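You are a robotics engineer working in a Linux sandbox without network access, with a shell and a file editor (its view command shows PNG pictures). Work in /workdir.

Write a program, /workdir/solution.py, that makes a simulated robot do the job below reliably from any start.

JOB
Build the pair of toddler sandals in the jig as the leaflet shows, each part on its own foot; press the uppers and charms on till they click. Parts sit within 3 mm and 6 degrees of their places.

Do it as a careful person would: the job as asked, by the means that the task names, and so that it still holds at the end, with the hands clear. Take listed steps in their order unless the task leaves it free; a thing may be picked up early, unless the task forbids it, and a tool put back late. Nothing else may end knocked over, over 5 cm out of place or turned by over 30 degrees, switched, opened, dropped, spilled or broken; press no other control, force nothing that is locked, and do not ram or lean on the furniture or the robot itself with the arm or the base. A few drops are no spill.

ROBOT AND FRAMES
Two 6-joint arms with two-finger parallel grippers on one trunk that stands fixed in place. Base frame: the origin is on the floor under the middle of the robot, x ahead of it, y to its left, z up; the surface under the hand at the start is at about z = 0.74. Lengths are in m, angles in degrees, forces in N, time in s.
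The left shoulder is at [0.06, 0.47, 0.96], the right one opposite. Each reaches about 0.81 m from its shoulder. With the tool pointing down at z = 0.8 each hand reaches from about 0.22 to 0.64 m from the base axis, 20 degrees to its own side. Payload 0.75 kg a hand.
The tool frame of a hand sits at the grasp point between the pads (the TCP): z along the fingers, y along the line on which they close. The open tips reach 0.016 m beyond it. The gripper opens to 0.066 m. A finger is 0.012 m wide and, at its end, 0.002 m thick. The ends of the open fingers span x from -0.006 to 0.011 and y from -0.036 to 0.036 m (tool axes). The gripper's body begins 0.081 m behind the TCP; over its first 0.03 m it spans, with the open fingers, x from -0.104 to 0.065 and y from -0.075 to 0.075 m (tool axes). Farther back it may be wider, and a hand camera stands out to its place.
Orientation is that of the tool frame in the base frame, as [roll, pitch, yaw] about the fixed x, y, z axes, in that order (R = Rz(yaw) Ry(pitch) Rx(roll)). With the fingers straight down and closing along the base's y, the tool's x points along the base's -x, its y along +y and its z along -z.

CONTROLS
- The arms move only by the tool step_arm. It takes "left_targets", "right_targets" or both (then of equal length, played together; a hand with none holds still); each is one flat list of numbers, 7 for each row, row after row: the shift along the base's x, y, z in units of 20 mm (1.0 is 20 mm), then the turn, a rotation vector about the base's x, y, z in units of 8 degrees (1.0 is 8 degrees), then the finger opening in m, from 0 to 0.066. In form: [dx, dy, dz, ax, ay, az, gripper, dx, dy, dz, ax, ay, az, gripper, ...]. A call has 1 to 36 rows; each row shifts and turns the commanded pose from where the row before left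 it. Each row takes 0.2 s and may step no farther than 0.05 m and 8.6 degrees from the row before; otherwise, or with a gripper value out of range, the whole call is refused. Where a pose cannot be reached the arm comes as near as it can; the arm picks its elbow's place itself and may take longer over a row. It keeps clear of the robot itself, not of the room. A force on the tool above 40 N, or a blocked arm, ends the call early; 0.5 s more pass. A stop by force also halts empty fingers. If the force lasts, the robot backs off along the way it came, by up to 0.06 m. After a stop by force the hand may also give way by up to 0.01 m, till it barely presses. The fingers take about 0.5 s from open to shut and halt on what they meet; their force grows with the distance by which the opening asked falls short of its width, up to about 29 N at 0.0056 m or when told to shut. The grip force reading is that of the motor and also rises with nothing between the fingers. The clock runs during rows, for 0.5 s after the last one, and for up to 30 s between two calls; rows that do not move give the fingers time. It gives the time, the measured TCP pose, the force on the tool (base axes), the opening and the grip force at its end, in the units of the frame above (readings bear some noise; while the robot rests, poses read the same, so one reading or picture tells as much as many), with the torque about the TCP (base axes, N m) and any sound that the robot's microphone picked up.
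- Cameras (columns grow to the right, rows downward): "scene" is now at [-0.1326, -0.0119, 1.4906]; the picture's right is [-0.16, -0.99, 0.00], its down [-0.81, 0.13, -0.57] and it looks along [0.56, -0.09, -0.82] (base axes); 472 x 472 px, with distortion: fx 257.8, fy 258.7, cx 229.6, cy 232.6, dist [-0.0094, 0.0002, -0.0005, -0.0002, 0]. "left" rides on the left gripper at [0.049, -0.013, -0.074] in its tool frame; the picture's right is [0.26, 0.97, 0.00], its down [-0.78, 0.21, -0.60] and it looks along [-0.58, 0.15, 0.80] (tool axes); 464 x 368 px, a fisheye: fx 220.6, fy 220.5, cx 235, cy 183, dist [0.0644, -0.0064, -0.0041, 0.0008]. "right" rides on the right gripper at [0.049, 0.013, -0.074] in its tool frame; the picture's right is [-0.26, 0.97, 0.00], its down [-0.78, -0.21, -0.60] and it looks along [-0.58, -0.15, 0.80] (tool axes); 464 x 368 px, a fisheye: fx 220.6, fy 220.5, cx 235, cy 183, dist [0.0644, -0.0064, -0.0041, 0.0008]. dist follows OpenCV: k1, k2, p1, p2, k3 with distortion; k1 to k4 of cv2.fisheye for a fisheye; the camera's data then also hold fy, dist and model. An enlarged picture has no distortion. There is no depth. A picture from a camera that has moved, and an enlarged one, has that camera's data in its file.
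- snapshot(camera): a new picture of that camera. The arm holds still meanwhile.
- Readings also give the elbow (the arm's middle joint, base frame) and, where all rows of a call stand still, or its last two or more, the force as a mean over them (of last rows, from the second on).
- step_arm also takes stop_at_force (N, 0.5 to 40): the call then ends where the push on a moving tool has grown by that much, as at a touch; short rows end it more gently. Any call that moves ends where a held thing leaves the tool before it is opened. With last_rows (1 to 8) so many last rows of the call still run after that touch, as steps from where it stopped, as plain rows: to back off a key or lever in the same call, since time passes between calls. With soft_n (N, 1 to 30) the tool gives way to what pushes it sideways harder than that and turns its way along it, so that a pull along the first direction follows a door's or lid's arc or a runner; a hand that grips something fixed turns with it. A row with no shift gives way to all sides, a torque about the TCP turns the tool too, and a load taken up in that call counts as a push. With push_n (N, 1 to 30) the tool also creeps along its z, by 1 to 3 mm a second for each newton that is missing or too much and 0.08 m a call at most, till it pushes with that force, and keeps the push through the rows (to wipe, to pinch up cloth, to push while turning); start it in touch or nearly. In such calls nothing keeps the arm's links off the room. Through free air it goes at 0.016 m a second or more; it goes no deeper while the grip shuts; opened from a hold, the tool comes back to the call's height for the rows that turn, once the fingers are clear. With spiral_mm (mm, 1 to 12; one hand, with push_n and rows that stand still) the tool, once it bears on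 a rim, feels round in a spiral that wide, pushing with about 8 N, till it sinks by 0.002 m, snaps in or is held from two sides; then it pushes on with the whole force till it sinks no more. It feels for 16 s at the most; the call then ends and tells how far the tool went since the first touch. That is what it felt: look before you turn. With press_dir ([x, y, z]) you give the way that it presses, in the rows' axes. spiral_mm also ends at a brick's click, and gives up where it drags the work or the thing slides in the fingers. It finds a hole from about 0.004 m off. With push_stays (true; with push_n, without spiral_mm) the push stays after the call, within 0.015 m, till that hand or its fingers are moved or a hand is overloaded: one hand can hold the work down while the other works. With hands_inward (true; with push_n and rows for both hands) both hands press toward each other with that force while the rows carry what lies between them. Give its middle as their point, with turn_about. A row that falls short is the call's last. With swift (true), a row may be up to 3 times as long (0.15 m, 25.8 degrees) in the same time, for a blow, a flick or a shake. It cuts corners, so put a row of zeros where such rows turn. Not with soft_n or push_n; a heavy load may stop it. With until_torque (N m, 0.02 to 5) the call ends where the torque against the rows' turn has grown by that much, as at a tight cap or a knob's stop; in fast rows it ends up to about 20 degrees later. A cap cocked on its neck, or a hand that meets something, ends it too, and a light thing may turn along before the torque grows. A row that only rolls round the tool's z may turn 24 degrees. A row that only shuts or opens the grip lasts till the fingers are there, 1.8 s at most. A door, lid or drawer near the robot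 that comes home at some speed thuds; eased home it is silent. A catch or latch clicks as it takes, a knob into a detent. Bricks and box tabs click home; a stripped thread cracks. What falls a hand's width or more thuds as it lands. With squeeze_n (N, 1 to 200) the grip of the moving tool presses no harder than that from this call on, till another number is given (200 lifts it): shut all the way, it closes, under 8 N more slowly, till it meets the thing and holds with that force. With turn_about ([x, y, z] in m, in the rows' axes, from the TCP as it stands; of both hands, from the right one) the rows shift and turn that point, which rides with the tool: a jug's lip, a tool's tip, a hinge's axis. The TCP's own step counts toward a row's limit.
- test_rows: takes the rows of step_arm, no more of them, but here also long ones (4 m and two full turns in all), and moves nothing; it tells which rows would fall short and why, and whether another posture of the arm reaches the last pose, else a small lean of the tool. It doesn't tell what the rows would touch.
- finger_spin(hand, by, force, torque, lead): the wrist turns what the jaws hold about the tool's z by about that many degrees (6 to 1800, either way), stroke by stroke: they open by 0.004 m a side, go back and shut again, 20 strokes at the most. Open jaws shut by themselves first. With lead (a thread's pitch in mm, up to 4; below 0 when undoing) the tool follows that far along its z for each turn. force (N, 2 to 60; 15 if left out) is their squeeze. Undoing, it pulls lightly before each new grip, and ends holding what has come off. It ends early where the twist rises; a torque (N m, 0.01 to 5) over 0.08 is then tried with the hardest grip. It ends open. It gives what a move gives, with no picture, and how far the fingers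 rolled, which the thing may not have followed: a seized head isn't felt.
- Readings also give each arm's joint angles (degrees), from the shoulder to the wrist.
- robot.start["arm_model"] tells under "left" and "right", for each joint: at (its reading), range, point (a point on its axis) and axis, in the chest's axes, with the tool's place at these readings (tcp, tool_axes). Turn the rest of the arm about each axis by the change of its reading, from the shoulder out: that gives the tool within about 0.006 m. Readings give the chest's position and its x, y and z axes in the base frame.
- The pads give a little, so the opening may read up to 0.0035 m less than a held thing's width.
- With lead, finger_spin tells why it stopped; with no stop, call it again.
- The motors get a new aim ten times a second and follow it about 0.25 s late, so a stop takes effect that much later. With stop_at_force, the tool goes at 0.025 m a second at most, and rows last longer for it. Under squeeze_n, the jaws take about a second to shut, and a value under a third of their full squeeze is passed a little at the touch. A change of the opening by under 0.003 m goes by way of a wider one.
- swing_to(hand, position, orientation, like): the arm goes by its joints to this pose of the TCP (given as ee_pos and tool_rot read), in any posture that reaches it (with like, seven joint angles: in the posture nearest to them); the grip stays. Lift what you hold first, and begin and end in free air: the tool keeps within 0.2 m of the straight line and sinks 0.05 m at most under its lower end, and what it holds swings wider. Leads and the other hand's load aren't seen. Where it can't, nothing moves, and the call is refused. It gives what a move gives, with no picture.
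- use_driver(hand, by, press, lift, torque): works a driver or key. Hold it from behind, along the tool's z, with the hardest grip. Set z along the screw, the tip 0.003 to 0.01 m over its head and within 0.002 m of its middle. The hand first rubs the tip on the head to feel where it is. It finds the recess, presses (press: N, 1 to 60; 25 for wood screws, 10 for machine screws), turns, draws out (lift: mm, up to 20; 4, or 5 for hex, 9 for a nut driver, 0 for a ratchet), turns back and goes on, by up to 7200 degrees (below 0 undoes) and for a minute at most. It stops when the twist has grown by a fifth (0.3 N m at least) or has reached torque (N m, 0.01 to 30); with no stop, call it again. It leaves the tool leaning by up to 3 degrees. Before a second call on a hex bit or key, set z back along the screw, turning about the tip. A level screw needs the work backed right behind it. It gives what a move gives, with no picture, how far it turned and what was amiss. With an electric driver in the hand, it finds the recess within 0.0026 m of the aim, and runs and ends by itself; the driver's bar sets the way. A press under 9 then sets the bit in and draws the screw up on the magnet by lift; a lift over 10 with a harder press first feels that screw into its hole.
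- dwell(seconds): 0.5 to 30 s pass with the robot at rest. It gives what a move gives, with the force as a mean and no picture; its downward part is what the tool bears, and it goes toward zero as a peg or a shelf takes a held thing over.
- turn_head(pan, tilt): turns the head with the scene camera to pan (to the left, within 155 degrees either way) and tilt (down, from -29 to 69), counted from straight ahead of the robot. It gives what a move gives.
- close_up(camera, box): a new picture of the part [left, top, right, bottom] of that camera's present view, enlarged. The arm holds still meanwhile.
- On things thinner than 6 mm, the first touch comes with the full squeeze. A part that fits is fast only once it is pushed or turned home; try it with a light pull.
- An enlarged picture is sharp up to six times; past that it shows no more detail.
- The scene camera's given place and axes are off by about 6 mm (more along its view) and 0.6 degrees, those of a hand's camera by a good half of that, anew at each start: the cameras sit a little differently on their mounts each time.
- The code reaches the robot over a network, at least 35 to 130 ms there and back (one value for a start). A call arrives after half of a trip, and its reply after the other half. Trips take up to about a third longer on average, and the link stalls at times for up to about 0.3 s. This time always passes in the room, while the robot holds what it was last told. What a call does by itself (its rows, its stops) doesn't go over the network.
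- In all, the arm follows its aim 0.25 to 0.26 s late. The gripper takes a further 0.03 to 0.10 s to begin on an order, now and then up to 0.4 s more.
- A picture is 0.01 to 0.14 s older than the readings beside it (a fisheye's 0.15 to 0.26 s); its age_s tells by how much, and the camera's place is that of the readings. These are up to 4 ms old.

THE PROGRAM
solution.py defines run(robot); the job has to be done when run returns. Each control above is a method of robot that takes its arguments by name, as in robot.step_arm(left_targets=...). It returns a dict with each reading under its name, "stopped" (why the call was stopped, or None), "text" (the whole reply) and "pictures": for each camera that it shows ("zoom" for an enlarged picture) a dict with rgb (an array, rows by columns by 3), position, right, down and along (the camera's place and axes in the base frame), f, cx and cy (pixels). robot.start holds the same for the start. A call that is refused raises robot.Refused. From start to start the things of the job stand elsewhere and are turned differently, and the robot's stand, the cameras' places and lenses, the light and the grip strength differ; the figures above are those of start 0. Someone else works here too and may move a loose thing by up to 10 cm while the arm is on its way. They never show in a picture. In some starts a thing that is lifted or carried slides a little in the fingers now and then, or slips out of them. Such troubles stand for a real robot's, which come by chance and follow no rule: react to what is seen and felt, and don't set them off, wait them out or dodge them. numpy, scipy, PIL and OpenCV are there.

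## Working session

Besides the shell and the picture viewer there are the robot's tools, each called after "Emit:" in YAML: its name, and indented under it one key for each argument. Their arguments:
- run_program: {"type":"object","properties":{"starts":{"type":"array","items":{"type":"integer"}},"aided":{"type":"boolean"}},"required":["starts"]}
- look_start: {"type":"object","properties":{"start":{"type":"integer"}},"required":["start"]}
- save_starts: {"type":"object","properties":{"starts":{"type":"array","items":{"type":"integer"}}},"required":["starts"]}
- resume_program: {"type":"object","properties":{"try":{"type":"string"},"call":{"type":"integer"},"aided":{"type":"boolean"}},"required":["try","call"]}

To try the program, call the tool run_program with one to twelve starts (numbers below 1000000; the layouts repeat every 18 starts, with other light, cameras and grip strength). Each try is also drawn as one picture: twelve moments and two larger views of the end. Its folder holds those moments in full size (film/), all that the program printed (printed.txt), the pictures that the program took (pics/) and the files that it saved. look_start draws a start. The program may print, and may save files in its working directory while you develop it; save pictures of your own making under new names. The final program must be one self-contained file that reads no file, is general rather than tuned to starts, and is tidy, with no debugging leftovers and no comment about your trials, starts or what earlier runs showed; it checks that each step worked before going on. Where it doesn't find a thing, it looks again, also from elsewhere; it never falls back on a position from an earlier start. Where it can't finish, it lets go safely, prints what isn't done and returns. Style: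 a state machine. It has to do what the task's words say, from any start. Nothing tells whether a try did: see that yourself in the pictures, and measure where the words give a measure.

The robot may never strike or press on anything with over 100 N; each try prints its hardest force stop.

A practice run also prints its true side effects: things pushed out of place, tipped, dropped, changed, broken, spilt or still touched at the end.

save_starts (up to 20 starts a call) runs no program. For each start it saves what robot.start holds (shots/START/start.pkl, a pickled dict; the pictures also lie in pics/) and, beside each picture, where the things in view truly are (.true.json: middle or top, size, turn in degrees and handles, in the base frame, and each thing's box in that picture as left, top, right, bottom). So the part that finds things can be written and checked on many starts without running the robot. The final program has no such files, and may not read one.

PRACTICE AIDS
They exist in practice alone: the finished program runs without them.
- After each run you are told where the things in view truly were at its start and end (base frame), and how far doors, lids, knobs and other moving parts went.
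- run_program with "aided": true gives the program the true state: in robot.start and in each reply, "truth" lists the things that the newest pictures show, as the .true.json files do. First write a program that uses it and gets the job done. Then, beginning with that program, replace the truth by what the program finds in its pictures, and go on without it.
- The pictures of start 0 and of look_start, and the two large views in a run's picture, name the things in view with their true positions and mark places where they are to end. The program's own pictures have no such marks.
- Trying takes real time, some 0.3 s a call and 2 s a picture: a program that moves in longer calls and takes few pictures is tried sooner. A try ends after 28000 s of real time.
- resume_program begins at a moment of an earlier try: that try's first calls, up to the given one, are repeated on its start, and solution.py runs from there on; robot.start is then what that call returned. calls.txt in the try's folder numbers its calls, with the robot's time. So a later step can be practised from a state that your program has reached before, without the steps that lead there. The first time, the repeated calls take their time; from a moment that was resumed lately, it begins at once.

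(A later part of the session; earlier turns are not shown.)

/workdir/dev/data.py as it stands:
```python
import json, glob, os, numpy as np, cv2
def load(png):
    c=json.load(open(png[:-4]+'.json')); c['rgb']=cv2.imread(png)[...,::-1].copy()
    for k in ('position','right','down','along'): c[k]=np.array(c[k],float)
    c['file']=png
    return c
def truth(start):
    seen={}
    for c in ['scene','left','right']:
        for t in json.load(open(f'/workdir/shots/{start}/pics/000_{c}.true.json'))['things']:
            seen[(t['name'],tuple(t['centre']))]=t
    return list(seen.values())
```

```bash
cd /workdir; grep -n "REPLAN" -B6 -A2 runs/024_start11/log.txt | cut -c1-260 | head -120
```

```text
13-      focus 0.96/209 moved [-0.48 -0.06 -0.   -0.    0.    0.08] true-est [-0.19 -0.14 -0.41] yaw -0.4 tilt 0
14-      settle [1.01]
15-[56 73s 121r] at grasp [ 0.57  0.85 -0.42 -0.23 -0.04  0.31] [ 0.4 -0.9 -0.2]
16-[57 74s 122r] gripped 0.0476 0.0506 21.8
17-[60 80s 134r] look#6 left blur 3.0 d [ 0.08  1.06 -0.05 -0.    0.03  0.04] Ljig:0.91/285 Rmids:0.95/22 Rball:0.67/12 Rfoot:0.66/83 Rflow:0.55/22
18-      held 0.96/188 moved [ 2.06 15.02 -1.83 -0.1   0.59 -3.54] true-est [-1.24  1.23  0.09] yaw -0.4 tilt 0
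19:[60 80s 135r] REPLAN [('left', 36, 0.0, [0.57, 0.16], 48), ('left', 36, 0.4, [0.35, 0.42], 48), ('left', 36, 0.7, [0.35, 0.42], 51), ('left', 36, 1.0, [0.56, 0.05], 51)]
20-[62 88s 148r] look#7 left blur 5.0 d [ 0.37  0.55 -0.09 -0.07  0.36 -0.5 ] Rtoe :0.89/37 Lstra:0.72/71 Lstar:1.00/17
21-      held 1.00/189 moved [-0.01 -0.13  0.05 -0.14  0.07  0.04] true-est [0.45 0.82 0.16] yaw -0.3 tilt 1
--
31-      settle [1.67 0.56]
32-      settle [0.49]
33-[75 109s 177r] at grasp [ 0.35 -0.3  -0.12  0.24  0.15 -0.03] [ 0.2 -1.1  1. ]
34-[76 111s 179r] gripped 0.0479 0.0506 21.7
35-[79 118s 195r] look#11 left blur 2.9 d [ 0.04  0.7   0.19 -0.1  -0.01  0.08] Ljig:0.93/276 Rmids:0.97/31 Rball:0.58/12 Rfoot:0.68/82 Rflow:0.50/22
36-      held 0.91/184 moved [ 0.48 18.32  1.16 -0.3   0.18 -2.84] true-est [-0.97  1.36  0.69] yaw -0.1 tilt 1
37:[79 118s 196r] REPLAN [('left', 36, 0.0, [0.35, 0.42], 48), ('left', 36, 0.4, [0.35, 0.42], 48), ('left', 36, 0.7, [0.35, 0.42], 51), ('left', 36, 1.0, [0.56, 0.05], 51)]
38-[81 126s 206r] look#12 left blur 3.2 d [ 0.29  0.6  -0.01 -0.01  0.02 -0.11] Rtoe :0.88/50 Lstra:0.78/65 Lstar:0.94/18
39-      held 0.99/184 moved [ 0.02 -0.11 -0.04 -0.12 -0.04  0.03] true-est [ 0.62  0.28 -0.42] yaw 0.1 tilt 1
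--
48-      focus 0.92/212 moved [-0.26 -0.04 -0.    0.    0.   -0.04] true-est [ 0.89  0.4  -0.41] yaw -0.7 tilt 0
49-      settle [1.36 0.6 ]
50-[93 146s 233r] at grasp [0.56 0.19 0.16 0.02 0.12 0.07] [ 1.5 -0.2 -1.2]
51-[94 147s 235r] gripped 0.0493 0.0506 22.3
52-[97 154s 248r] look#16 left blur 2.8 d [ 0.25  0.23  0.11 -0.1  -0.06  0.05] Ljig:0.89/280 Rmids:1.00/24 Rball:0.71/14 Rfoot:0.61/80 Rflow:0.50/22
53-      held 0.96/194 moved [-0.48 12.06  1.13 -0.34  1.03  1.35] true-est [-1.12  0.59  0.4 ] yaw -0.3 tilt 0
54:[97 154s 249r] REPLAN None
55-[99 162s 259r] look#17 left blur 2.9 d [ 0.1   0.26 -0.29 -0.09  0.01 -0.06] Rtoe :0.90/52 Lstra:0.77/43 Lstar:0.93/14
56-      held 0.99/192 moved [-0.   -0.12  0.07 -0.13  0.08 -0.09] true-est [ 0.67  1.17 -0.29] yaw -0.6 tilt 1
--
65-      focus 0.92/208 moved [-0.16  0.07 -0.    0.    0.    0.02] true-est [ 1.24  0.48 -0.41] yaw -0.6 tilt 0
66-      settle [0.41]
67-[110 180s 281r] at grasp [0.22 0.11 0.08 0.17 0.26 0.08] [ 0.2 -1.8  0.3]
68-[111 181s 283r] gripped 0.049 0.0506 21.1
69-[114 189s 294r] look#21 left blur 2.7 d [ 0.05  0.31  0.09 -0.09 -0.05  0.07] Ljig:0.91/278 Rmids:0.92/24 Rball:0.57/14 Rfoot:0.72/79 Rflow:0.61/23
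70-      held 0.95/196 moved [ 1.13 13.23  0.93 -0.54  0.27 -4.04] true-est [-0.33  1.41  1.14] yaw 0.1 tilt 1
71:[114 189s 295r] REPLAN [('left', 37, 0.0, [0.35, 0.42], 49), ('left', 37, 0.4, [0.35, 0.42], 49), ('left', 36, 0.7, [0.35, 0.42], 51), ('left', 36, 1.0, [0.56, 0.05], 51)]
72-[116 196s 305r] look#22 left blur 2.8 d [ 0.04  0.33 -0.17 -0.04  0.02 -0.02] Rtoe :0.85/33 Lstra:0.77/71 Lstar:0.88/17
73-      held 0.97/191 moved [-0.05 -0.15  0.1  -0.03  0.04  0.11] true-est [-0.27  0.94  0.05] yaw -0.0 tilt 1
--
83-      settle [0.85]
84-      settle [0.25]
85-[128 215s 331r] at grasp [-0.03  0.18 -0.05  0.1   0.01  0.12] [-0.6 -0.2  1.1]
86-[129 217s 333r] gripped 0.0483 0.0506 22.3
87-[132 224s 347r] look#26 left blur 2.6 d [ 0.11  0.52  0.01 -0.09 -0.02  0.03] Ljig:0.91/280 Rmids:1.00/27 Rball:0.77/13 Rfoot:0.68/80 Rflow:0.45/22
88-      held 0.94/187 moved [ 0.86 15.15 -0.08  0.23  0.72 -2.36] true-est [-0.92  1.14  0.58] yaw 0.3 tilt 0
89:[132 224s 349r] REPLAN [('left', 36, 0.0, [0.35, 0.42], 48), ('left', 36, 0.4, [0.35, 0.42], 48), ('left', 36, 0.7, [0.35, 0.42], 51), ('left', 36, 1.0, [0.56, 0.05], 51)]
90-[134 231s 360r] look#27 left blur 2.7 d [ 0.03  0.25 -0.31 -0.06  0.01 -0.01] Rtoe :0.81/47 Lstra:0.77/60 Lstar:1.00/15
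91-      held 0.98/188 moved [-0.04 -0.14  0.09 -0.04  0.11  0.05] true-est [-0.18  1.27  0.12] yaw 0.3 tilt 1
--
101-      settle [1.09]
102-      settle [0.94]
103-[146 251s 386r] at grasp [ 0.74 -0.09  0.5   0.02  0.15  0.24] [ 0.5 -1.4  1.6]
104-[147 253s 388r] gripped 0.0479 0.0506 22.0
105-[150 260s 399r] look#31 left blur 2.6 d [ 0.02  0.16  0.28 -0.09 -0.05  0.03] Ljig:0.90/282 Rmids:1.00/26 Rball:0.58/12 Rfoot:0.70/83 Rflow:0.64/22
106-      held 0.93/184 moved [ 1.28 18.42 -0.15  0.25  0.41 -3.84] true-est [-0.47  0.95  0.32] yaw -0.1 tilt 0
107:[150 260s 399r] REPLAN [('left', 36, 0.0, [0.35, 0.42], 48), ('left', 36, 0.4, [0.35, 0.42], 48), ('left', 36, 0.7, [0.35, 0.42], 51), ('left', 36, 1.0, [0.56, 0.05], 51)]
108-[152 267s 408r] look#32 left blur 2.6 d [-0.08  0.32 -0.32 -0.06 -0.02 -0.01] Rtoe :0.79/47 Lstra:0.79/67 Lstar:1.00/16
109-      held 0.99/187 moved [-0.02 -0.13  0.09 -0.01  0.01  0.08] true-est [ 0.59  1.55 -0.11] yaw -0.1 tilt 1
--
118-      focus 0.90/213 moved [-0.09  0.08 -0.    0.    0.   -0.03] true-est [ 0.67  0.32 -0.41] yaw 0.3 tilt 0
119-      settle [0.92]
120-[163 285s 427r] at grasp [ 0.7  -0.41  0.42 -0.12  0.08  0.07] [ 2.3 -1.1 -0.4]
121-[164 287s 428r] gripped 0.0483 0.0506 21.7
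122-[167 294s 438r] look#36 left blur 2.6 d [ 0.01  0.16  0.11 -0.06 -0.06 -0.  ] Ljig:0.92/275 Rmids:0.94/36 Rball:0.75/12 Rfoot:0.67/81 Rflow:0.67/21
123-      held 0.95/189 moved [ 0.33 15.91  0.34 -0.11 -0.28 -2.2 ] true-est [-1.05  0.61  0.93] yaw 0.3 tilt 1
124:[167 294s 439r] REPLAN [('left', 36, 0.0, [0.35, 0.42], 48), ('left', 36, 0.4, [0.35, 0.42], 48), ('left', 36, 0.7, [0.35, 0.42], 51), ('left', 36, 1.0, [0.56, 0.05], 51)]
125-[169 301s 446r] look#37 left blur 2.6 d [ 0.03  0.4  -0.29 -0.04  0.04  0.02] Rtoe :0.92/48 Lstra:0.77/57 Lstar:1.00/14
126-      held 0.99/188 moved [ 0.25  0.21 -1.52 -3.39  0.04 -0.81] true-est [ 0.    1.71 -1.02] yaw -0.0 tilt 4
--
136-      settle [1.11]
137-      settle [1.58 0.4 ]
138-[182 323s 465r] at grasp [ 0.15 -0.29 -0.28  0.16 -0.06 -0.13] [ 0.4 -2.1  2.6]
139-[183 324s 466r] gripped 0.0479 0.0506 21.9
140-[186 331s 475r] look#41 left blur 2.5 d [-0.11  0.23  0.13 -0.07  0.   -0.  ] Ljig:0.91/279 Rmids:1.00/32 Rball:0.82/11 Rfoot:0.65/84 Rflow:0.62/21
141-      held 0.96/184 moved [ 0.54 16.36  0.41  0.35 -0.14 -2.82] true-est [-0.51  0.9   1.08] yaw -0.1 tilt 1
142:[186 331s 476r] REPLAN [('left', 36, 0.0, [0.35, 0.42], 48), ('left', 36, 0.4, [0.35, 0.42], 48), ('left', 36, 0.7, [0.35, 0.42], 51), ('left', 36, 1.0, [0.56, 0.05], 51)]
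143-[188 339s 485r] look#42 left blur 2.6 d [-0.18  0.09 -0.22 -0.05  0.01  0.01] Rtoe :0.83/48 Lstra:0.69/68 Lstar:1.00/15
144-      held 0.98/186 moved [-0.   -0.15  0.05 -0.05 -0.09  0.06] true-est [ 0.22  1.24 -0.65] yaw 0.1 tilt 1
--
154-      settle [1.1]
155-      settle [0.73]
156-[200 359s 511r] at grasp [ 0.19  0.67 -0.14  0.02  0.01  0.27] [-0.7 -0.8  0.5]
157-[201 360s 512r] gripped 0.0479 0.0506 21.4
158-[204 367s 522r] look#46 left blur 2.5 d [ 0.17 -0.03  0.08 -0.09 -0.02 -0.  ] Ljig:0.91/285 Rmids:0.93/27 Rball:0.73/11 Rfoot:0.70/81 Rflow:0.64/22
159-      held 0.93/188 moved [ 2.09 17.28  0.37  0.54  0.47 -3.97] true-est [-0.74  0.62  1.22] yaw -0.2 tilt 0
160:[204 367s 523r] REPLAN [('left', 35, 0.0, [0.35, 0.42], 48), ('left', 35, 0.4, [0.35, 0.42], 48), ('left', 36, 0.7, [0.35, 0.42], 51), ('left', 36, 1.0, [0.56, 0.05], 51)]
161-[206 375s 531r] look#47 left blur 2.6 d [-0.12  0.22 -0.27 -0.06  0.01 -0.  ] Rtoe :0.82/49 Lstra:0.65/66 Lstar:1.00/15
162-      held 0.98/184 moved [-0.02 -0.16  0.1  -0.1   0.    0.06] true-est [ 0.14  1.38 -0.71] yaw 0.1 tilt 1
--
172-      settle [0.69]
173-      settle [1.42 1.46]
174-[219 396s 551r] at grasp [ 1.02 -0.97  0.42  0.03  0.05  0.12] [-1.2  1.7 -0.1]
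175-[220 398s 552r] gripped 0.0493 0.0506 22.1
176-[223 405s 563r] look#51 left blur 2.5 d [-0.18  0.27  0.21 -0.06 -0.05 -0.05] Ljig:0.92/276 Rmids:0.97/32 Rball:0.75/12 Rfoot:0.67/83 Rflow:0.55/22
177-      held 0.96/194 moved [-1.1  12.04  1.07  0.76  0.75 -0.31] true-est [-0.96  0.57  0.86] yaw 0.2 tilt 1
178:[223 405s 563r] REPLAN [('left', 35, 0.0, [0.35, 0.42], 49), ('left', 35, 1.3, [0.56, 0.05], 49)]
179-[225 410s 568r] look#52 left blur 1.3 d [ 0.09 -0.28 -0.01  0.    0.05  0.02] Ljig:0.93/292 Rmids:1.00/13 Rfoot:0.72/88 Rflow:0.61/23
180-      held 0.93/193 moved [ 0.06 -0.01 -0.19 -0.04 -0.19 -0.03] true-est [-0.1   0.55  1.18] yaw 0.3 tilt 0
--
264-      focus 0.97/315 moved [ 0.24  0.1   0.    0.    0.   -0.06] true-est [-0.22  1.12 -0.06] yaw -0.2 tilt 0
265-      settle [0.9]
266-[335 623s 799r] at grasp [ 0.27 -0.63  0.72  0.21 -0.12 -0.1 ] [ 0.9  1.2 -0.8]
267-[336 624s 800r] gripped 0.05 0.0488 22.0
268-[339 631s 810r] look#75 right blur 2.8 d [ 0.08 -0.94  0.17  0.09 -0.06 -0.03] Ljig:0.76/147 Louts:0.85/71 Lmids:0.99/116 Rball:0.76/25 Rfoot:0.99/136
269-      held 0.57/322 moved [-0.22  5.23 -0.75 -0.3   0.02 -0.82] true-est [ 0.4   1.24 -0.26] yaw -0.0 tilt 1
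270:[339 631s 810r] REPLAN [('right', 22, 0.0, [0.36, -0.12], 48), ('right', 22, 0.5, [0.56, -0.07], 48)]
271-[341 634s 815r] look#76 right blur 1.5 d [-0.01  0.03  0.14 -0.04 -0.02 -0.02] Ljig:0.77/150 Louts:0.85/82 Lmids:0.99/129 Rball:0.74/27 Rfoot:0.96/138
272-      held 0.90/318 moved [ 0.05  0.57  0.56 -0.33  0.36  0.08] true-est [-0.28  0.9  -0.84] yaw -0.1 tilt 1
--
308-      settle [2.03 1.7  2.25 1.43 1.47]
309-[397 758s 1013r] wiggled [-2.28  0.65 -1.7 ] [-6.1  5.5  3.4] False
310-[398 760s 1016r] probed [ 1.06 -1.9  -1.5 ] [ 5.  -5.4  3.1] False
311-[399 768s 1033r] wiggled [-0.12  0.13 -1.65] [-7.   6.5  4.9] False
312-[400 770s 1037r] probed [ 1.6  -1.13 -1.71] [ 3.1 -3.6  3.4] False
313-[400 770s 1037r] BACK OFF 2
314:[401 773s 1042r] REPLAN [('left', 34, 0.0, [0.34, 0.04], 27), ('left', 34, 0.4, [0.36, 0.25], 27), ('left', 28, 0.6, [0.36, 0.25], 28), ('left', 28, 3.3, [0.59, 0.05], 28)]
315-[404 778s 1050r] look#85 left blur 2.5 d [-0.81  0.07  0.45 -0.17  0.01  0.04] Lheel:0.97/29 Rtoe :0.94/62 Lstra:0.83/65 Lstar:0.78/49 Rflow:0.96/23
316-      held 0.83/179 moved [ 0.03 -0.25  0.01 -0.   -0.    0.26] true-est [-0.77  2.08 -0.15] yaw 1.0 tilt 0
--
```

```bash
cd /workdir; for s in 8 9 10 11; do echo == $s; grep -n "INSPECT.*cushion" -B3 -A1 runs/024_start$s/log.txt | grep -E "focus|INSPECT|overlap" | cut -c1-220; done; cat dev/st.py
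```

```text
== 8
169-      focus 0.97/196 moved [ 0.05  0.91  1.45  0.95 -0.42 -1.49] true-est [ 6.65 -3.06 -1.3 ] yaw 1.0 tilt 0
170:[240 438s 604r] INSPECT left ball cushion placed [ 0.05  0.91  1.45  0.95 -0.42 -1.49] 0.97 False 0
171-[240 438s 604r] overlap 1.0 0.0 [0. 0. 0.]
194-      focus 0.97/94 moved [ 0.88 -0.85  0.93 -0.92  0.36 -0.54] true-est [ 6.12 -2.57 -0.76] yaw -0.4 tilt 0
195:[272 505s 680r] INSPECT right ball cushion placed [ 0.88 -0.85  0.93 -0.92  0.36 -0.54] 0.97 False 0
196-[272 505s 680r] overlap 1.0 0.0 [0. 0. 0.]
216-      focus 0.97/61 moved [-0.25  0.53  1.01 -1.85 -0.32 -0.88] true-est [ 6.48 -2.76 -0.85] yaw 0.1 tilt 0
217:[299 559s 754r] INSPECT left heel cushion placed [-0.25  0.53  1.01 -1.85 -0.32 -0.88] 0.97 False 0
218-[299 559s 754r] overlap 1.0 0.0 [0. 0. 0.]
243-      focus 0.94/141 moved [-1.35 -0.85  0.68 -1.98  2.34  3.23] true-est [ 5.73 -3.24 -0.52] yaw -0.3 tilt 0
244:[334 638s 860r] INSPECT right heel cushion placed [-1.35 -0.85  0.68 -1.98  2.34  3.23] 0.94 False 0
245-[334 638s 860r] overlap 1.0 0.0 [0. 0. 0.]
== 9
139-      focus 0.95/195 moved [ 0.12  1.03  0.   -0.    0.    0.23] true-est [ 4.88 -2.03 -0.05] yaw -1.2 tilt 0
140:[203 352s 487r] INSPECT left ball cushion loose [ 0.12  1.03  0.   -0.    0.    0.23] 0.95 False 0
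159-      focus 0.99/198 moved [-0.07  0.18  1.33 -1.66 -1.43  1.13] true-est [ 3.99 -0.94 -1.17] yaw -0.6 tilt 0
160:[233 415s 566r] INSPECT left ball cushion placed [-0.07  0.18  1.33 -1.66 -1.43  1.13] 0.99 False 0
161-[233 415s 566r] overlap 1.0 0.0 [0. 0. 0.]
186-      focus 0.58/19 moved [-0.52  0.48  0.13 -0.2  -0.27  1.21] true-est [ 4.01 -1.28  0.04] yaw -1.6 tilt 0
187:[266 489s 654r] INSPECT right ball cushion placed [-0.52  0.48  0.13 -0.2  -0.27  1.21] 0.58 False 0
188-[266 489s 654r] overlap 1.0 0.0 [0. 0. 0.]
208-      focus 0.47/19 moved [-0.31 -1.33  0.18  1.55 -0.56 -0.51] true-est [ 3.44 -1.55 -0.01] yaw -12.5 tilt 0
209:[297 553s 737r] INSPECT left heel cushion placed [-0.31 -1.33  0.18  1.55 -0.56 -0.51] 0.47 False 0
210-[297 553s 737r] overlap 0.73 0.0 [0. 0. 0.]
229-      focus 0.92/136 moved [ 0.72  0.44  0.97 -1.35  0.23 -7.22] true-est [ 3.6  -0.9  -0.82] yaw 6.8 tilt 0
230:[323 607s 810r] INSPECT right heel cushion placed [ 0.72  0.44  0.97 -1.35  0.23 -7.22] 0.92 False 0
231-[323 607s 810r] overlap 0.95 0.0 [0. 0. 0.]
== 10
159-      focus 0.93/61 moved [ 1.13 -1.1   0.92  0.37  1.81 -2.26] true-est [ 2.37 -5.79 -0.76] yaw -2.1 tilt 0
160:[240 412s 571r] INSPECT left ball cushion placed [ 1.13 -1.1   0.92  0.37  1.81 -2.26] 0.93 False 0
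161-[240 412s 571r] overlap 1.0 0.0 [0. 0. 0.]
181-      focus 0.99/90 moved [ 0.07 -0.65  1.08  3.86  2.08  0.69] true-est [ 2.58 -5.25 -0.9 ] yaw -3.5 tilt 0
182:[269 470s 639r] INSPECT right ball cushion placed [ 0.07 -0.65  1.08  3.86  2.08  0.69] 0.99 False 0
183-[269 470s 639r] overlap 1.0 0.0 [0. 0. 0.]
230-      focus 0.47/36 moved [ 0.65  1.33  0.12 -1.08  0.65 -2.61] true-est [ 3.19 -5.7   0.03] yaw -5.5 tilt 0
231:[317 552s 743r] INSPECT left heel cushion placed [ 0.65  1.33  0.12 -1.08  0.65 -2.61] 0.47 False 0
232-[317 552s 743r] overlap 0.44 0.0 [0. 0. 0.]
255-      focus 0.39/41 moved [-0.12  1.24  0.12 -1.17 -0.58 -0.53] true-est [ 1.94 -6.06  0.04] yaw 3.9 tilt 0
256:[349 614s 822r] INSPECT right heel cushion placed [0. 0. 0. 0. 0. 0.] 0.39 False 0
257-[349 614s 822r] overlap 0.96 0.0 [0. 0. 0.]
== 11
319-      focus 1.00/196 moved [ 1.14  0.57  0.   -0.    0.    0.39] true-est [-0.14  1.43 -0.05] yaw -0.4 tilt 0
320:[410 788s 1063r] INSPECT left ball cushion loose [ 1.14  0.57  0.   -0.    0.    0.39] 1.0 False 0
355-      focus 1.00/196 moved [ 0.22  0.59  0.    0.    0.   -2.88] true-est [-0.22  1.41 -0.05] yaw -1.1 tilt 0
356:[458 900s 1228r] INSPECT left ball cushion loose [ 0.22  0.59  0.    0.    0.   -2.88] 1.0 False 0
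404-      focus 0.97/197 moved [ 0.8  -0.72  1.25 -1.8   0.66 -0.86] true-est [-0.89  1.35 -1.11] yaw -1.3 tilt 0
405:[507 983s 1332r] INSPECT left ball cushion placed [ 0.8  -0.72  1.25 -1.8   0.66 -0.86] 0.97 False 0
406-[507 983s 1332r] overlap 1.0 0.0 [0. 0. 0.]
429-      focus 0.99/196 moved [-1.2  -0.18  1.35 -0.26 -0.79  0.89] true-est [ 0.22  1.86 -1.18] yaw -0.7 tilt 0
430:[543 1055s 1436r] INSPECT right ball cushion placed [-1.2  -0.18  1.35 -0.26 -0.79  0.89] 0.99 False 0
431-[543 1055s 1436r] overlap 1.0 0.0 [0. 0. 0.]
451-      focus 0.95/81 moved [-0.45  0.3   1.25 -0.3   0.82 -2.38] true-est [-0.21  0.4  -1.1 ] yaw -1.0 tilt 0
452:[571 1112s 1522r] INSPECT left heel cushion placed [-0.45  0.3   1.25 -0.3   0.82 -2.38] 0.95 False 0
453-[571 1112s 1522r] overlap 1.0 0.0 [0. 0. 0.]
472-      focus 0.29/58 moved [ 0.45  0.13  0.1  -0.44  0.12  2.35] true-est [-1.18  0.63  0.05] yaw -5.2 tilt 0
473:[596 1165s 1605r] INSPECT right heel cushion placed [0. 0. 0. 0. 0. 0.] 0.29 False 0
474-[596 1165s 1605r] overlap 1.0 0.0 [0. 0. 0.]
import sys,re,glob,numpy as np
# per-part insertion summary
rows={}
for run in sys.argv[1:]:
  for f in sorted(glob.glob(f'/workdir/runs/{run}*/log.txt')):
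    part=None; ev=[]
    for l in open(f):
        m=re.search(r'CHOOSE (\w+) ([\w ]+?) (\[|None)',l)
        if m: part=(m[2],m[1][0])
        m=re.search(r'\] (probed|wiggled|lowered|press \d+) \[([^\]]*)\]',l)
        if m: v=np.array(m[2].split(),float); ev.append(f"{m[1][0]}{m[1][6:] if m[1].startswith('press') else ''}({v[0]:.1f},{v[1]:.1f},{v[2]:.1f})")
        if 'heard' in l and 'TEXT' in l: ev.append(l.split('heard:')[1].strip().upper())
        if 'REPLAN' in l: ev.append('REPLAN')
        if 'STOP' in l: ev.append('SLIP' if 'left the tool' in l else 'FORCE')
        m=re.search(r'INSPECT .* placed \[([^\]]*)\] ([\d.]+)',l)
        if m:
            v=np.array(m[1].split(),float); rows.setdefault(part[0],[]).append(f"{f.split('/')[-2][4:]:8s}{part[1]} "+' '.join(ev)[:230]+' => '+' '.join(f'{x:.1f}' for x in v)+f' s{m[2]}'); ev=[]
for k,v in rows.items():
    print(k); print('\n'.join('  '+x for x in v))
```

```bash
cd /workdir; for s in 8 9 10 11; do echo == $s; awk '/CHOOSE/{p=($0 ~ /cushion/)} p' runs/024_start$s/log.txt | grep -vE "settle|look#" | cut -c1-200 | awk '/CHOOSE/{p=($0 ~ /heel/)} p' ; done
```

```text
== 8
[272 505s 680r] CHOOSE left heel cushion [('right', 34, 0.7, [0.36, -0.37], 25), ('right', 34, 1.2, [0.5, 0.05], 25)]
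[275 511s 685r] examine left heel cushion {'left heel cushion': (np.float64(1.28), False, 0)} [ 0.11  0.55  0.    0.   -0.    1.81]
      focus 1.00/173 moved [-0.19 -0.02  0.    0.    0.   -1.06] true-est [ 3.78 -1.7  -0.05] yaw -1.5 tilt 0
      focus 1.00/182 moved [-0.42  0.2   0.   -0.    0.   -0.29] true-est [ 3.68 -1.24 -0.05] yaw -1.2 tilt 0
[281 522s 695r] at grasp [-0.27 -0.62 -0.74  0.17 -0.19  0.28] [-0.3  0.5 -0.2]
[282 523s 695r] gripped 0.0235 0.0247 33.0
      held 0.93/153 moved [ 0.81 -1.07 -0.   -0.    0.01  1.16] true-est [ 6.19 -3.34 -0.39] yaw -2.2 tilt 0
      held 0.90/152 moved [ 0.23 -0.01 -0.    0.   -0.   -1.1 ] true-est [ 6.3  -2.95 -1.05] yaw -1.7 tilt 0
[293 552s 739r] wiggled [-1.41 -0.32 -3.51] [3.3 3.8 0.5] False
[294 554s 743r] probed [ 0.39 -0.7  -3.51] [-1.1 -0.2 -0.9] False
[295 556s 745r] lowered [ 0.08 -0.29 -1.01] [ 1.  -2.1  2.6]
      focus 0.97/61 moved [-0.25  0.53  1.01 -1.85 -0.32 -0.88] true-est [ 6.48 -2.76 -0.85] yaw 0.1 tilt 0
[299 559s 754r] INSPECT left heel cushion placed [-0.25  0.53  1.01 -1.85 -0.32 -0.88] 0.97 False 0
[299 559s 754r] overlap 1.0 0.0 [0. 0. 0.]
[299 559s 754r] CHOOSE right heel cushion [('left', 34, 0.7, [0.36, 0.19], 25), ('left', 34, 2.2, [0.5, -0.06], 25)]
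[303 571s 764r] examine right heel cushion {'right heel cushion': (np.float64(1.26), False, 0)} [ -0.37  -0.74   0.     0.    -0.   177.99]
      focus 0.98/170 moved [ 0.12  0.34  0.   -0.   -0.    0.17] true-est [ 8.55 -1.37 -0.05] yaw -0.7 tilt 0
[303 571s 764r] CHOOSE right heel cushion [('left', 34, 0.7, [0.36, 0.19], 25), ('left', 34, 2.2, [0.5, -0.06], 25)]
      focus 0.96/171 moved [-0.07 -0.08  0.   -0.   -0.   -0.82] true-est [ 8.48 -1.46 -0.05] yaw 0.1 tilt 0
      focus 1.00/180 moved [ 0.04 -0.37  0.    0.    0.   -1.31] true-est [ 8.52 -1.83 -0.05] yaw 1.4 tilt 0
[312 586s 779r] at grasp [-0.15 -0.   -0.72  0.05 -0.12  0.16] [ 0.3  0.9 -0.6]
[313 587s 780r] gripped 0.0235 0.0246 32.7
      held 0.95/154 moved [ 0.91  0.84  0.    0.01  0.01 -0.4 ] true-est [ 5.53 -2.5   0.2 ] yaw 2.4 tilt 1
      held 0.85/154 moved [ 0.13  0.08  0.01  0.    0.01 -0.97] true-est [ 5.74 -2.43 -0.08] yaw 2.9 tilt 1
[326 620s 825r] wiggled [-2.18  2.18 -2.29] [-5.   6.8  1.2] False
[327 622s 827r] probed [ 1.05 -0.37 -0.06] [-4.   3.6 -0.1] False
[328 630s 843r] wiggled [-1.56  1.04 -3.82] [-5.5  5.2  2.1] False
[329 632s 847r] probed [ 0.4 -1.  -3.4] [ 0.5 -1.4 -0.5] False
[330 634s 849r] lowered [ 0.34 -0.87 -0.84] [ 0.1  0.1 -0.5]
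      focus 0.94/141 moved [-1.35 -0.85  0.68 -1.98  2.34  3.23] true-est [ 5.73 -3.24 -0.52] yaw -0.3 tilt 0
[334 638s 860r] INSPECT right heel cushion placed [-1.35 -0.85  0.68 -1.98  2.34  3.23] 0.94 False 0
[334 638s 860r] overlap 1.0 0.0 [0. 0. 0.]
== 9
[266 489s 654r] CHOOSE left heel cushion [('left', 22, 1.1, [0.37, -0.0], 25), ('left', 22, 0.7, [0.46, 0.1], 25)]
[270 500s 664r] examine left heel cushion {'left heel cushion': (np.float64(1.23), False, 0)} [ 0.21  0.99  0.    0.   -0.    3.96]
      focus 0.92/172 moved [ 0.04 -0.12  0.    0.   -0.    0.59] true-est [ 4.57 -1.74 -0.05] yaw -6.4 tilt 0
      focus 0.89/182 moved [-0.06 -0.1  -0.    0.   -0.   -2.82] true-est [ 4.47 -1.68 -0.05] yaw -3.6 tilt 0
[279 518s 679r] at grasp [-0.18  0.34  1.09 -0.1   0.12 -0.11] [ 0.5 -1.7 -0.8]
[280 519s 680r] gripped 0.0239 0.0253 32.9
      held 0.88/146 moved [-0.4   0.77 -0.    0.01 -0.   -0.92] true-est [ 4.78 -2.03  0.73] yaw -2.3 tilt 0
      held 0.85/147 moved [ 0.04 -0.06  0.    0.   -0.    0.88] true-est [ 4.43 -1.24 -0.17] yaw -4.0 tilt 1
[291 546s 723r] wiggled [ 0.02  0.87 -2.38] [-5.6  3.9  7.5] False
[292 548s 726r] probed [ 0.19  0.6  -2.42] [-4.1  4.2  5.8] False
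[293 549s 729r] lowered [0.34 0.66 0.38] [-0.9  1.6  3.7]
      focus 0.47/19 moved [-0.31 -1.33  0.18  1.55 -0.56 -0.51] true-est [ 3.44 -1.55 -0.01] yaw -12.5 tilt 0
[297 553s 737r] INSPECT left heel cushion placed [-0.31 -1.33  0.18  1.55 -0.56 -0.51] 0.47 False 0
[297 553s 737r] overlap 0.73 0.0 [0. 0. 0.]
[297 553s 737r] CHOOSE right heel cushion [('right', 28, 0.7, [0.33, -0.3], 25), ('right', 28, 0.7, [0.45, -0.01], 25)]
[301 563s 746r] examine right heel cushion {'right heel cushion': (np.float64(1.21), False, 0)} [-0.83  0.49  0.    0.    0.    4.05]
      focus 0.89/172 moved [ 0.05  0.13 -0.    0.   -0.   -3.51] true-est [ 5.91 -0.64 -0.05] yaw -0.5 tilt 0
      focus 0.90/181 moved [ 0.19  0.09 -0.    0.    0.   -0.72] true-est [ 6.12 -0.68 -0.05] yaw 0.2 tilt 0
[305 570s 753r] at grasp [-0.63 -0.53 -0.72 -0.07  0.11 -0.01] [ 0.2  0.1 -1. ]
[306 571s 753r] gripped 0.0242 0.0253 33.1
      held 0.93/150 moved [-0.89  0.56  0.01  0.01  0.    0.57] true-est [ 4.77 -1.21  0.37] yaw -0.1 tilt 0
      held 0.92/151 moved [0.02 0.11 0.01 0.   0.   0.32] true-est [ 4.79 -0.47  0.15] yaw -0.5 tilt 0
[317 599s 794r] wiggled [-1.93 -0.75 -3.2 ] [-1.   0.4  1.2] False
[318 601s 798r] probed [-0.44  0.39 -3.01] [-0.5 -0.2  1.2] False
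[319 603s 801r] lowered [-0.16  0.27 -0.03] [ 1.5  1.6 -0.7]
      focus 0.92/136 moved [ 0.72  0.44  0.97 -1.35  0.23 -7.22] true-est [ 3.6  -0.9  -0.82] yaw 6.8 tilt 0
[323 607s 810r] INSPECT right heel cushion placed [ 0.72  0.44  0.97 -1.35  0.23 -7.22] 0.92 False 0
[323 607s 810r] overlap 0.95 0.0 [0. 0. 0.]
== 10
[269 470s 639r] CHOOSE left heel cushion [('left', 34, 1.3, [0.48, 0.21], 25), ('left', 34, 1.9, [0.45, -0.1], 25)]
[273 480s 648r] examine left heel cushion {'left heel cushion': (np.float64(1.23), False, 0)} [  0.78  -0.37  -0.     0.     0.   170.67]
      focus 0.97/173 moved [-0.28 -0.25 -0.    0.   -0.    0.03] true-est [ 4.77 -5.24 -0.05] yaw 3.5 tilt 0
[273 480s 648r] CHOOSE left heel cushion [('left', 34, 0.9, [0.48, 0.21], 25), ('left', 34, 1.9, [0.45, -0.1], 25)]
      focus 0.97/172 moved [ 0.58 -0.17 -0.   -0.    0.    0.83] true-est [ 4.22 -4.99 -0.05] yaw 2.7 tilt 0
      focus 0.98/181 moved [-1.12 -0.41 -0.   -0.   -0.    1.04] true-est [ 5.38 -4.72 -0.05] yaw 1.6 tilt 0
[282 494s 660r] at grasp [ 0.16 -0.23 -0.26 -0.15 -0.01  0.06] [-0.4 -0.6 -1.4]
[283 494s 661r] gripped 0.0 0.0253 17.5
      refresh right heel cushion 0.94 35 [ 0.7 -0.2]
      refresh left footbed 0.92 154 [-0.1 -2. ]
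      refresh right footbed 0.87 159 [-0.5 -1. ]
      refresh left toe cap 0.96 108 [0.2 0.4]
      refresh right toe cap 0.89 97 [ 0.6 -1. ]
      refresh left heel cup 0.88 124 [-0.9 -0.5]
      refresh right heel cup 0.89 98 [ 0.5 -0.4]
      refresh left strap 0.86 130 [0.3 0.1]
      refresh right strap 0.82 227 [-0.4  0.2]
      refresh left clover 1.0 29 [0.6 0.9]
      refresh left star 1.0 26 [1.5 0.1]
      refresh right flower 0.92 26 [0.1 0.2]
      refresh right heart 0.95 20 [ 0.6 -0. ]
[291 502s 671r] SEARCH missing []
[291 502s 672r] CHOOSE left heel cushion [('left', 34, 1.0, [0.42, 0.2], 25), ('left', 34, 1.9, [0.45, -0.1], 25)]
[294 507s 678r] examine left heel cushion {'left heel cushion': (np.float64(1.18), False, 0)} [ 0.62 -0.19 -0.   -0.   -0.   -0.74]
      focus 0.89/170 moved [-0.27  0.31 -0.   -0.   -0.   -0.11] true-est [ 2.73 -4.9  -0.05] yaw 0.3 tilt 0
      focus 0.92/181 moved [-0.12  0.32 -0.   -0.    0.    1.03] true-est [ 3.02 -4.71 -0.05] yaw -0.7 tilt 0
[299 516s 686r] at grasp [ 0.33  0.35 -0.42 -0.2   0.04  0.21] [ 0.2 -0.4  0.2]
[300 517s 687r] gripped 0.0244 0.0253 22.3
      held 0.90/158 moved [-0.32 -0.84 -0.   -0.   -0.01 -2.17] true-est [ 2.77 -5.19 -0.67] yaw 1.7 tilt 1
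      held 0.88/156 moved [-0.04 -0.04  0.   -0.   -0.01 -0.8 ] true-est [ 3.05 -5.51 -1.02] yaw 1.8 tilt 1
[311 545s 730r] wiggled [-1.43  1.29 -4.31] [-4.3  6.7  3.7] False
[312 546s 733r] probed [ 0.27  0.64 -2.7 ] [-5.5  6.8  0.3] False
[313 548s 735r] lowered [ 0.49  0.33 -1.51] [ 3.7 -3.   0.7]
      focus 0.47/36 moved [ 0.65  1.33  0.12 -1.08  0.65 -2.61] true-est [ 3.19 -5.7   0.03] yaw -5.5 tilt 0
[317 552s 743r] INSPECT left heel cushion placed [ 0.65  1.33  0.12 -1.08  0.65 -2.61] 0.47 False 0
[317 552s 743r] overlap 0.44 0.0 [0. 0. 0.]
[317 552s 743r] CHOOSE right heel cushion [('right', 22, 0.7, [0.33, -0.15], 25), ('right', 22, 0.7, [0.45, -0.21], 25)]
[321 563s 753r] examine right heel cushion {'right heel cushion': (np.float64(1.28), False, 0)} [  -0.24   -0.64    0.     -0.      0.   -178.88]
      focus 0.98/171 moved [-0.07 -0.1   0.   -0.   -0.    0.06] true-est [ 2.31 -5.07 -0.05] yaw -0.7 tilt 0
[321 563s 754r] CHOOSE right heel cushion [('right', 22, 0.7, [0.33, -0.15], 25), ('right', 22, 0.7, [0.45, -0.21], 25)]
      focus 0.98/172 moved [-0.18  0.07  0.   -0.   -0.   -0.36] true-est [ 2.48 -5.15 -0.05] yaw -0.4 tilt 0
      focus 0.97/181 moved [-0.08 -0.49  0.   -0.   -0.   -2.31] true-est [ 2.58 -4.66 -0.05] yaw 2.0 tilt 0
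[331 579s 770r] at grasp [ 0.88  0.36 -0.22 -0.08  0.08  0.13] [-0.7 -1.4  0.1]
[332 580s 770r] gripped 0.0237 0.0246 22.0
      held 0.93/149 moved [-0.31  0.31  0.   -0.01 -0.01 -1.54] true-est [ 3.14 -5.06 -0.58] yaw 4.1 tilt 0
      held 0.95/149 moved [-0.   -0.03  0.01 -0.   -0.01 -0.19] true-est [ 2.63 -5.48  0.38] yaw 4.0 tilt 0
[343 606s 809r] wiggled [-0.46 -0.79 -3.05] [-2.3 -1.1  0.4] False
[344 608s 811r] probed [ 0.51  0.52 -4.16] [0.5 0.4 0.2] False
[345 610s 814r] lowered [ 0.63  0.33 -1.45] [ 2.3  1.3 -0.6]
      focus 0.39/41 moved [-0.12  1.24  0.12 -1.17 -0.58 -0.53] true-est [ 1.94 -6.06  0.04] yaw 3.9 tilt 0
[349 614s 822r] INSPECT right heel cushion placed [0. 0. 0. 0. 0. 0.] 0.39 False 0
[349 614s 822r] overlap 0.96 0.0 [0. 0. 0.]
== 11
[543 1055s 1437r] CHOOSE left heel cushion [('left', 22, 0.7, [0.39, 0.16], 25), ('left', 22, 0.7, [0.51, 0.05], 25)]
[547 1066s 1448r] examine left heel cushion {'left heel cushion': (np.float64(1.28), False, 0)} [ 0.14  0.27  0.   -0.    0.    0.92]
      focus 0.99/171 moved [ 0.14  0.09  0.   -0.   -0.   -0.25] true-est [-0.16  0.54 -0.05] yaw -1.2 tilt 0
      focus 1.00/181 moved [ 0.2   0.27 -0.   -0.    0.   -0.46] true-est [ 0.18  0.55 -0.05] yaw -0.8 tilt 0
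[554 1078s 1460r] at grasp [ 0.49  0.4   0.5  -0.16  0.13  0.1 ] [-1.9  0.7 -0.6]
[555 1079s 1461r] gripped 0.0238 0.0246 22.3
      held 0.90/155 moved [-0.43 -1.05 -0.   -0.01  0.    1.8 ] true-est [-0.84  0.45 -0.04] yaw -2.1 tilt 0
      held 0.83/162 moved [ 0.18 -0.21  0.   -0.    0.    0.64] true-est [ 0.21  1.11 -0.49] yaw -3.8 tilt 0
[565 1105s 1505r] wiggled [-2.2   0.13 -2.52] [-4.2  3.5  0.5] False
[566 1107s 1510r] probed [-0.31 -1.11 -2.85] [ 0.9 -0.7  1.9] False
[567 1109s 1513r] lowered [-0.65 -0.54  0.27] [-1.4  1.   0.6]
      focus 0.95/81 moved [-0.45  0.3   1.25 -0.3   0.82 -2.38] true-est [-0.21  0.4  -1.1 ] yaw -1.0 tilt 0
[571 1112s 1522r] INSPECT left heel cushion placed [-0.45  0.3   1.25 -0.3   0.82 -2.38] 0.95 False 0
[571 1112s 1522r] overlap 1.0 0.0 [0. 0. 0.]
[571 1112s 1523r] CHOOSE right heel cushion [('right', 22, 0.7, [0.44, -0.23], 25), ('right', 22, 1.0, [0.51, -0.07], 25)]
[575 1123s 1534r] examine right heel cushion {'right heel cushion': (np.float64(1.28), False, 0)} [ 0.25 -0.08  0.   -0.    0.   -4.28]
      focus 0.98/169 moved [ 0.07  0.02  0.   -0.    0.    0.2 ] true-est [-0.94  1.54 -0.05] yaw 1.1 tilt 0
      focus 1.00/180 moved [-0.36  0.02  0.    0.   -0.   -0.78] true-est [-0.75  1.84 -0.05] yaw 1.9 tilt 0
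[579 1130s 1542r] at grasp [-0.67  0.16  0.41 -0.12 -0.17  0.2 ] [ 1.5  0.7 -0.7]
[580 1131s 1543r] gripped 0.0241 0.0253 21.3
      held 0.99/143 moved [-0.25  0.32  0.01 -0.    0.01  0.82] true-est [-0.01  1.18  0.09] yaw 0.5 tilt 1
      held 0.97/144 moved [ 0.11  0.1   0.01  0.   -0.01 -3.68] true-est [0.   1.57 1.23] yaw 4.5 tilt 1
[590 1157s 1588r] wiggled [-1.43  1.12 -2.51] [-0.4  0.3  4. ] False
[591 1159s 1593r] probed [ 0.85  2.04 -2.32] [2.7 2.5 2.8] False
[592 1161s 1596r] lowered [-0.4   0.49  0.4 ] [-4.2 -3.2  0.6]
      focus 0.29/58 moved [ 0.45  0.13  0.1  -0.44  0.12  2.35] true-est [-1.18  0.63  0.05] yaw -5.2 tilt 0
[596 1165s 1605r] INSPECT right heel cushion placed [0. 0. 0. 0. 0. 0.] 0.29 False 0
[596 1165s 1605r] overlap 1.0 0.0 [0. 0. 0.]
```

```bash
cd /workdir; cat dev/lk.py dev/vl.py dev/lib.py; cat dev/t_cush3.py; grep -n "look#" runs/024_start9/log.txt | awk -F'[][ ]' '$2>=266 && $2<=300' | cut -c1-60; ls runs/024_start9/pics | sed -n 1,5p
```

```text
# view looks: vl.py run idx...
exec(open('/workdir/dev/lib.py').read())
def load_look(run,k):
    D=pickle.load(open(f'/workdir/runs/{run}/looks/{k:03d}.pkl','rb')); pics=[]
    for d in D['pics']:
        p=Picture.__new__(Picture); p.__dict__.update(d,_maps={}); p.rgb=(p.raw*(p.gain/255)).astype(np.float32); pics.append(p)
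    D['pictures']=pics
    D['bodies']=[Body(mesh_for(*shape),T1,doubt) for kind,foot,shape,state,T0,T1,doubt in D['parts']]
    D['carried']=[Body(fingers_mesh(D['width']),np.eye(4),carried=True,mute=True)]
    if D['held']: D['carried'].append(Body(mesh_for(*D['held'][0]),D['held'][2],D['held'][3],carried=True))
    return D
exec(open('/workdir/dev/harness.py').read().split('class Spy')[0])
def true_for(D,kind,foot,m):
    tr=D['truth']; tr=tr.get('things',tr) if isinstance(tr,dict) else tr
    c=[t for t in tr if _kind(t['name'])[0]==kind and _kind(t['name'])[1] in (None,foot)]
    return min(c,key=lambda t:np.linalg.norm(np.array(t['centre'])-m)) if c else None
def refit(D,reaches=(7,4,2.5)):
    eye,cov=fit(D['pictures'],D['eye'],D['expected'][2],D['bodies']+D['carried'],reaches); return eye
def items(runs,kinds):
  for run in runs:
    for f in sorted(glob.glob(f'/workdir/runs/{run}/looks/*.pkl')):
        k=int(f[-7:-4]); D0=pickle.load(open(f,'rb'))
        kind=D0['held'][0][0] if D0['held'] else D0['focus'][0] if D0['focus'] else None
        if kind not in kinds or len(D0['pics'])<2: continue
        D=load_look(run,k)
        if D['held']: B=D['carried'][1]; st='held'; foot=D['held'][0][1]
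        else:
            i=[p[:2] for p in D['parts']].index(D['focus']); B=D['bodies'][i]; st=D['parts'][i][3]; foot=D['focus'][1]
        yield run,k,D,B,kind,foot,st
# view looks: vl.py run idx...
exec(open('/workdir/dev/lib.py').read())
def load_look(run,k):
    D=pickle.load(open(f'/workdir/runs/{run}/looks/{k:03d}.pkl','rb')); pics=[]
    for d in D['pics']:
        p=Picture.__new__(Picture); p.__dict__.update(d,_maps={}); p.rgb=(p.raw*(p.gain/255)).astype(np.float32); pics.append(p)
    D['pictures']=pics
    D['bodies']=[Body(mesh_for(*shape),T1,doubt) for kind,foot,shape,state,T0,T1,doubt in D['parts']]
    D['carried']=[Body(fingers_mesh(D['width']),np.eye(4),carried=True,mute=True)]
    if D['held']: D['carried'].append(Body(mesh_for(*D['held'][0]),D['held'][2],D['held'][3],carried=True))
    return D
if __name__=='__main__':
    ims=[];lab=[]
    for k in map(int,sys.argv[2:]):
        D=load_look(sys.argv[1],k)
        for p in D['pictures']: ims.append(overlay(p,D['eye'],D['bodies']+D['carried'],2)); lab.append(k)
    n=len(ims); sheet(ims,'/tmp/a.png',1 if n==1 else 2 if n<=4 else 3,928 if n<=2 else 760 if n<=4 else 560,lab)
import glob, json, pickle, sys, time
def _src(upto):
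    txt=''.join(open(f).read() for f in sorted(glob.glob('/workdir/src/[0-9]*.py')) if int(f.split('/')[-1][:2])<=upto)
    return txt.replace('#PARAMS',"S = {k: np.array(v, float) for k, v in json.load(open('/workdir/src/params.json')).items()}")
exec(compile(_src(99),'/tmp/all.py','exec')); open('/tmp/all.py','w').write(_src(99))
exec(open('/workdir/dev/data.py').read())
np.set_printoptions(precision=2,suppress=True,linewidth=200)
def overlay(pic,eye,bodies,scale=2,spacing=3,crop=None,found=True):
    im=cv2.resize(pic.raw,None,fx=scale,fy=scale,interpolation=cv2.INTER_CUBIC)
    e=Edges(pic,eye,bodies,spacing)
    if len(e.owner):
        e.locate(eye,bodies); e.search(2.5); m=e.misses()
        for p,w,d in zip(e.pixel,e.weight,m):
            c=(0,255,0) if (w>0.15 and abs(d)<1.2) else (255,0,255)
            cv2.circle(im,tuple(int(round(v*8)) for v in (p+0.5)*scale-0.5),6,c,-1,cv2.LINE_AA,3)
        if crop:
            sel=e.pixel if crop is True else e.pixel[e.owner==crop-1]
            c=(sel.min(0)+sel.max(0))/2; h=np.ptp(sel,axis=0).max()/2+10
            a=np.maximum((c-h)*scale,0).astype(int); b=((c+h)*scale).astype(int); im=im[a[1]:b[1],a[0]:b[0]]
    return im
def sheet(ims,out,cols=3,size=500,labels=None):
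    rows=(len(ims)+cols-1)//cols; hh=min(size,max(int(size*im.shape[0]/im.shape[1]) for im in ims)); W=np.zeros((rows*hh,cols*size,3),np.uint8)
    for k,im in enumerate(ims):
        s=min(size/im.shape[1],hh/im.shape[0]); im=cv2.resize(im,None,fx=s,fy=s,interpolation=cv2.INTER_AREA if s<1 else cv2.INTER_CUBIC)[:hh,:size].copy()
        if labels: cv2.putText(im,str(labels[k]),(3,14),0,0.45,(255,0,0),1,cv2.LINE_AA)
        W[(k//cols)*hh:(k//cols)*hh+im.shape[0],(k%cols)*size:(k%cols)*size+im.shape[1]]=im
    cv2.imwrite(out,W[...,::-1])
TNAME={'outsole':'outsole','midsole':'midsole','footbed':'footbed','toe cap':'toe cap','instep strap':'strap','heel cup':'heel cup'}
_M={}
def mesh_of(kind,foot='L',fresh=False):
    if fresh or (kind,foot) not in _M: _M[kind,foot]=build(kind,foot)
    return _M[kind,foot]
def kind_of(name):
    if name.endswith('cushion'): return name,'L'
    if name.endswith('charm'): return name.split()[0],'L'
    return TNAME[name.split(' ',1)[1]],name[0].upper()
def true_pose(t):
    k=kind_of(t['name']); m=mesh_of(*k)
    T=flat(t['centre'][0],t['centre'][1],0.74,t['yaw'])
    return k,T@pose((-m.middle[0],-m.middle[1],0))
def build(kind,foot): return jig_mesh() if kind=='jig' else fingers_mesh(foot) if kind=='fingers' else part_mesh(kind,foot)
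def rpy(r): return Rotation.from_euler('xyz',r,degrees=True).as_matrix()
exec(open('/workdir/dev/lk.py').read())
for run,k,D,B,kind,foot,st in items(sys.argv[1:],CUSHIONS):
    T=D['eye']@B.T if st=='held' else B.T
    t=true_for(D,kind,foot,apply(T,B.mesh.middle)); j=[ (p,true_for(D,p[0],p[1],p[5][:3,3])) for p in D['parts'] if p[0] in SOLES]
    wy=np.median([wrap(b['yaw']-yaw_of(a[5])) for a,b in j if b] or [0])
    ty=np.degrees(np.arctan2(D['eye'][1,1],D['eye'][0,1])); lean=np.degrees(np.arcsin(D['eye'][2,0]))
    m=[b for a,b in j if b and a[0]=='midsole' and a[3]=='placed']
    print(run[-6:],k,kind[:4],st,'lean %.0f'%lean,'in tool %.1f'%wrap(t['yaw']-wy-ty,180),'w %.1f'%(D['width']/MM),'vs midsole %.1f'%wrap(t['yaw']-m[0]['yaw'],180) if m and st=='placed' else '', 'tilt',t['tilt'])
185:[266 489s 654r] look#44 right blur 1.2 d [-0.3   0.2   0
191:[270 500s 665r] look#45 left blur 2.8 d [ 0.44 -0.97 -0.
193:[273 505s 671r] look#46 left blur 1.6 d [ 0.13  0.09  0.
199:[284 524s 691r] look#47 left blur 2.2 d [-0.13  0.08  0.
201:[287 529s 700r] look#48 left blur 1.3 d [ 0.13 -0.02 -0.
207:[297 553s 737r] look#49 left blur 1.2 d [-0.92  0.33  1.
000_left.json
000_left.png
000_right.json
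000_right.png
000_scene.json
```

```bash
cd /workdir; python3 dev/vl.py 024_start9 45 48 49; cp /tmp/a.png /tmp/a1.png; grep -n "INSPECT.*heel cushion" -B2 runs/024_start10/log.txt | grep "look#" | cut -c1-40
```

```text
229-[317 552s 743r] look#49 left blur 1.
254-[349 614s 822r] look#55 right blur 1
```

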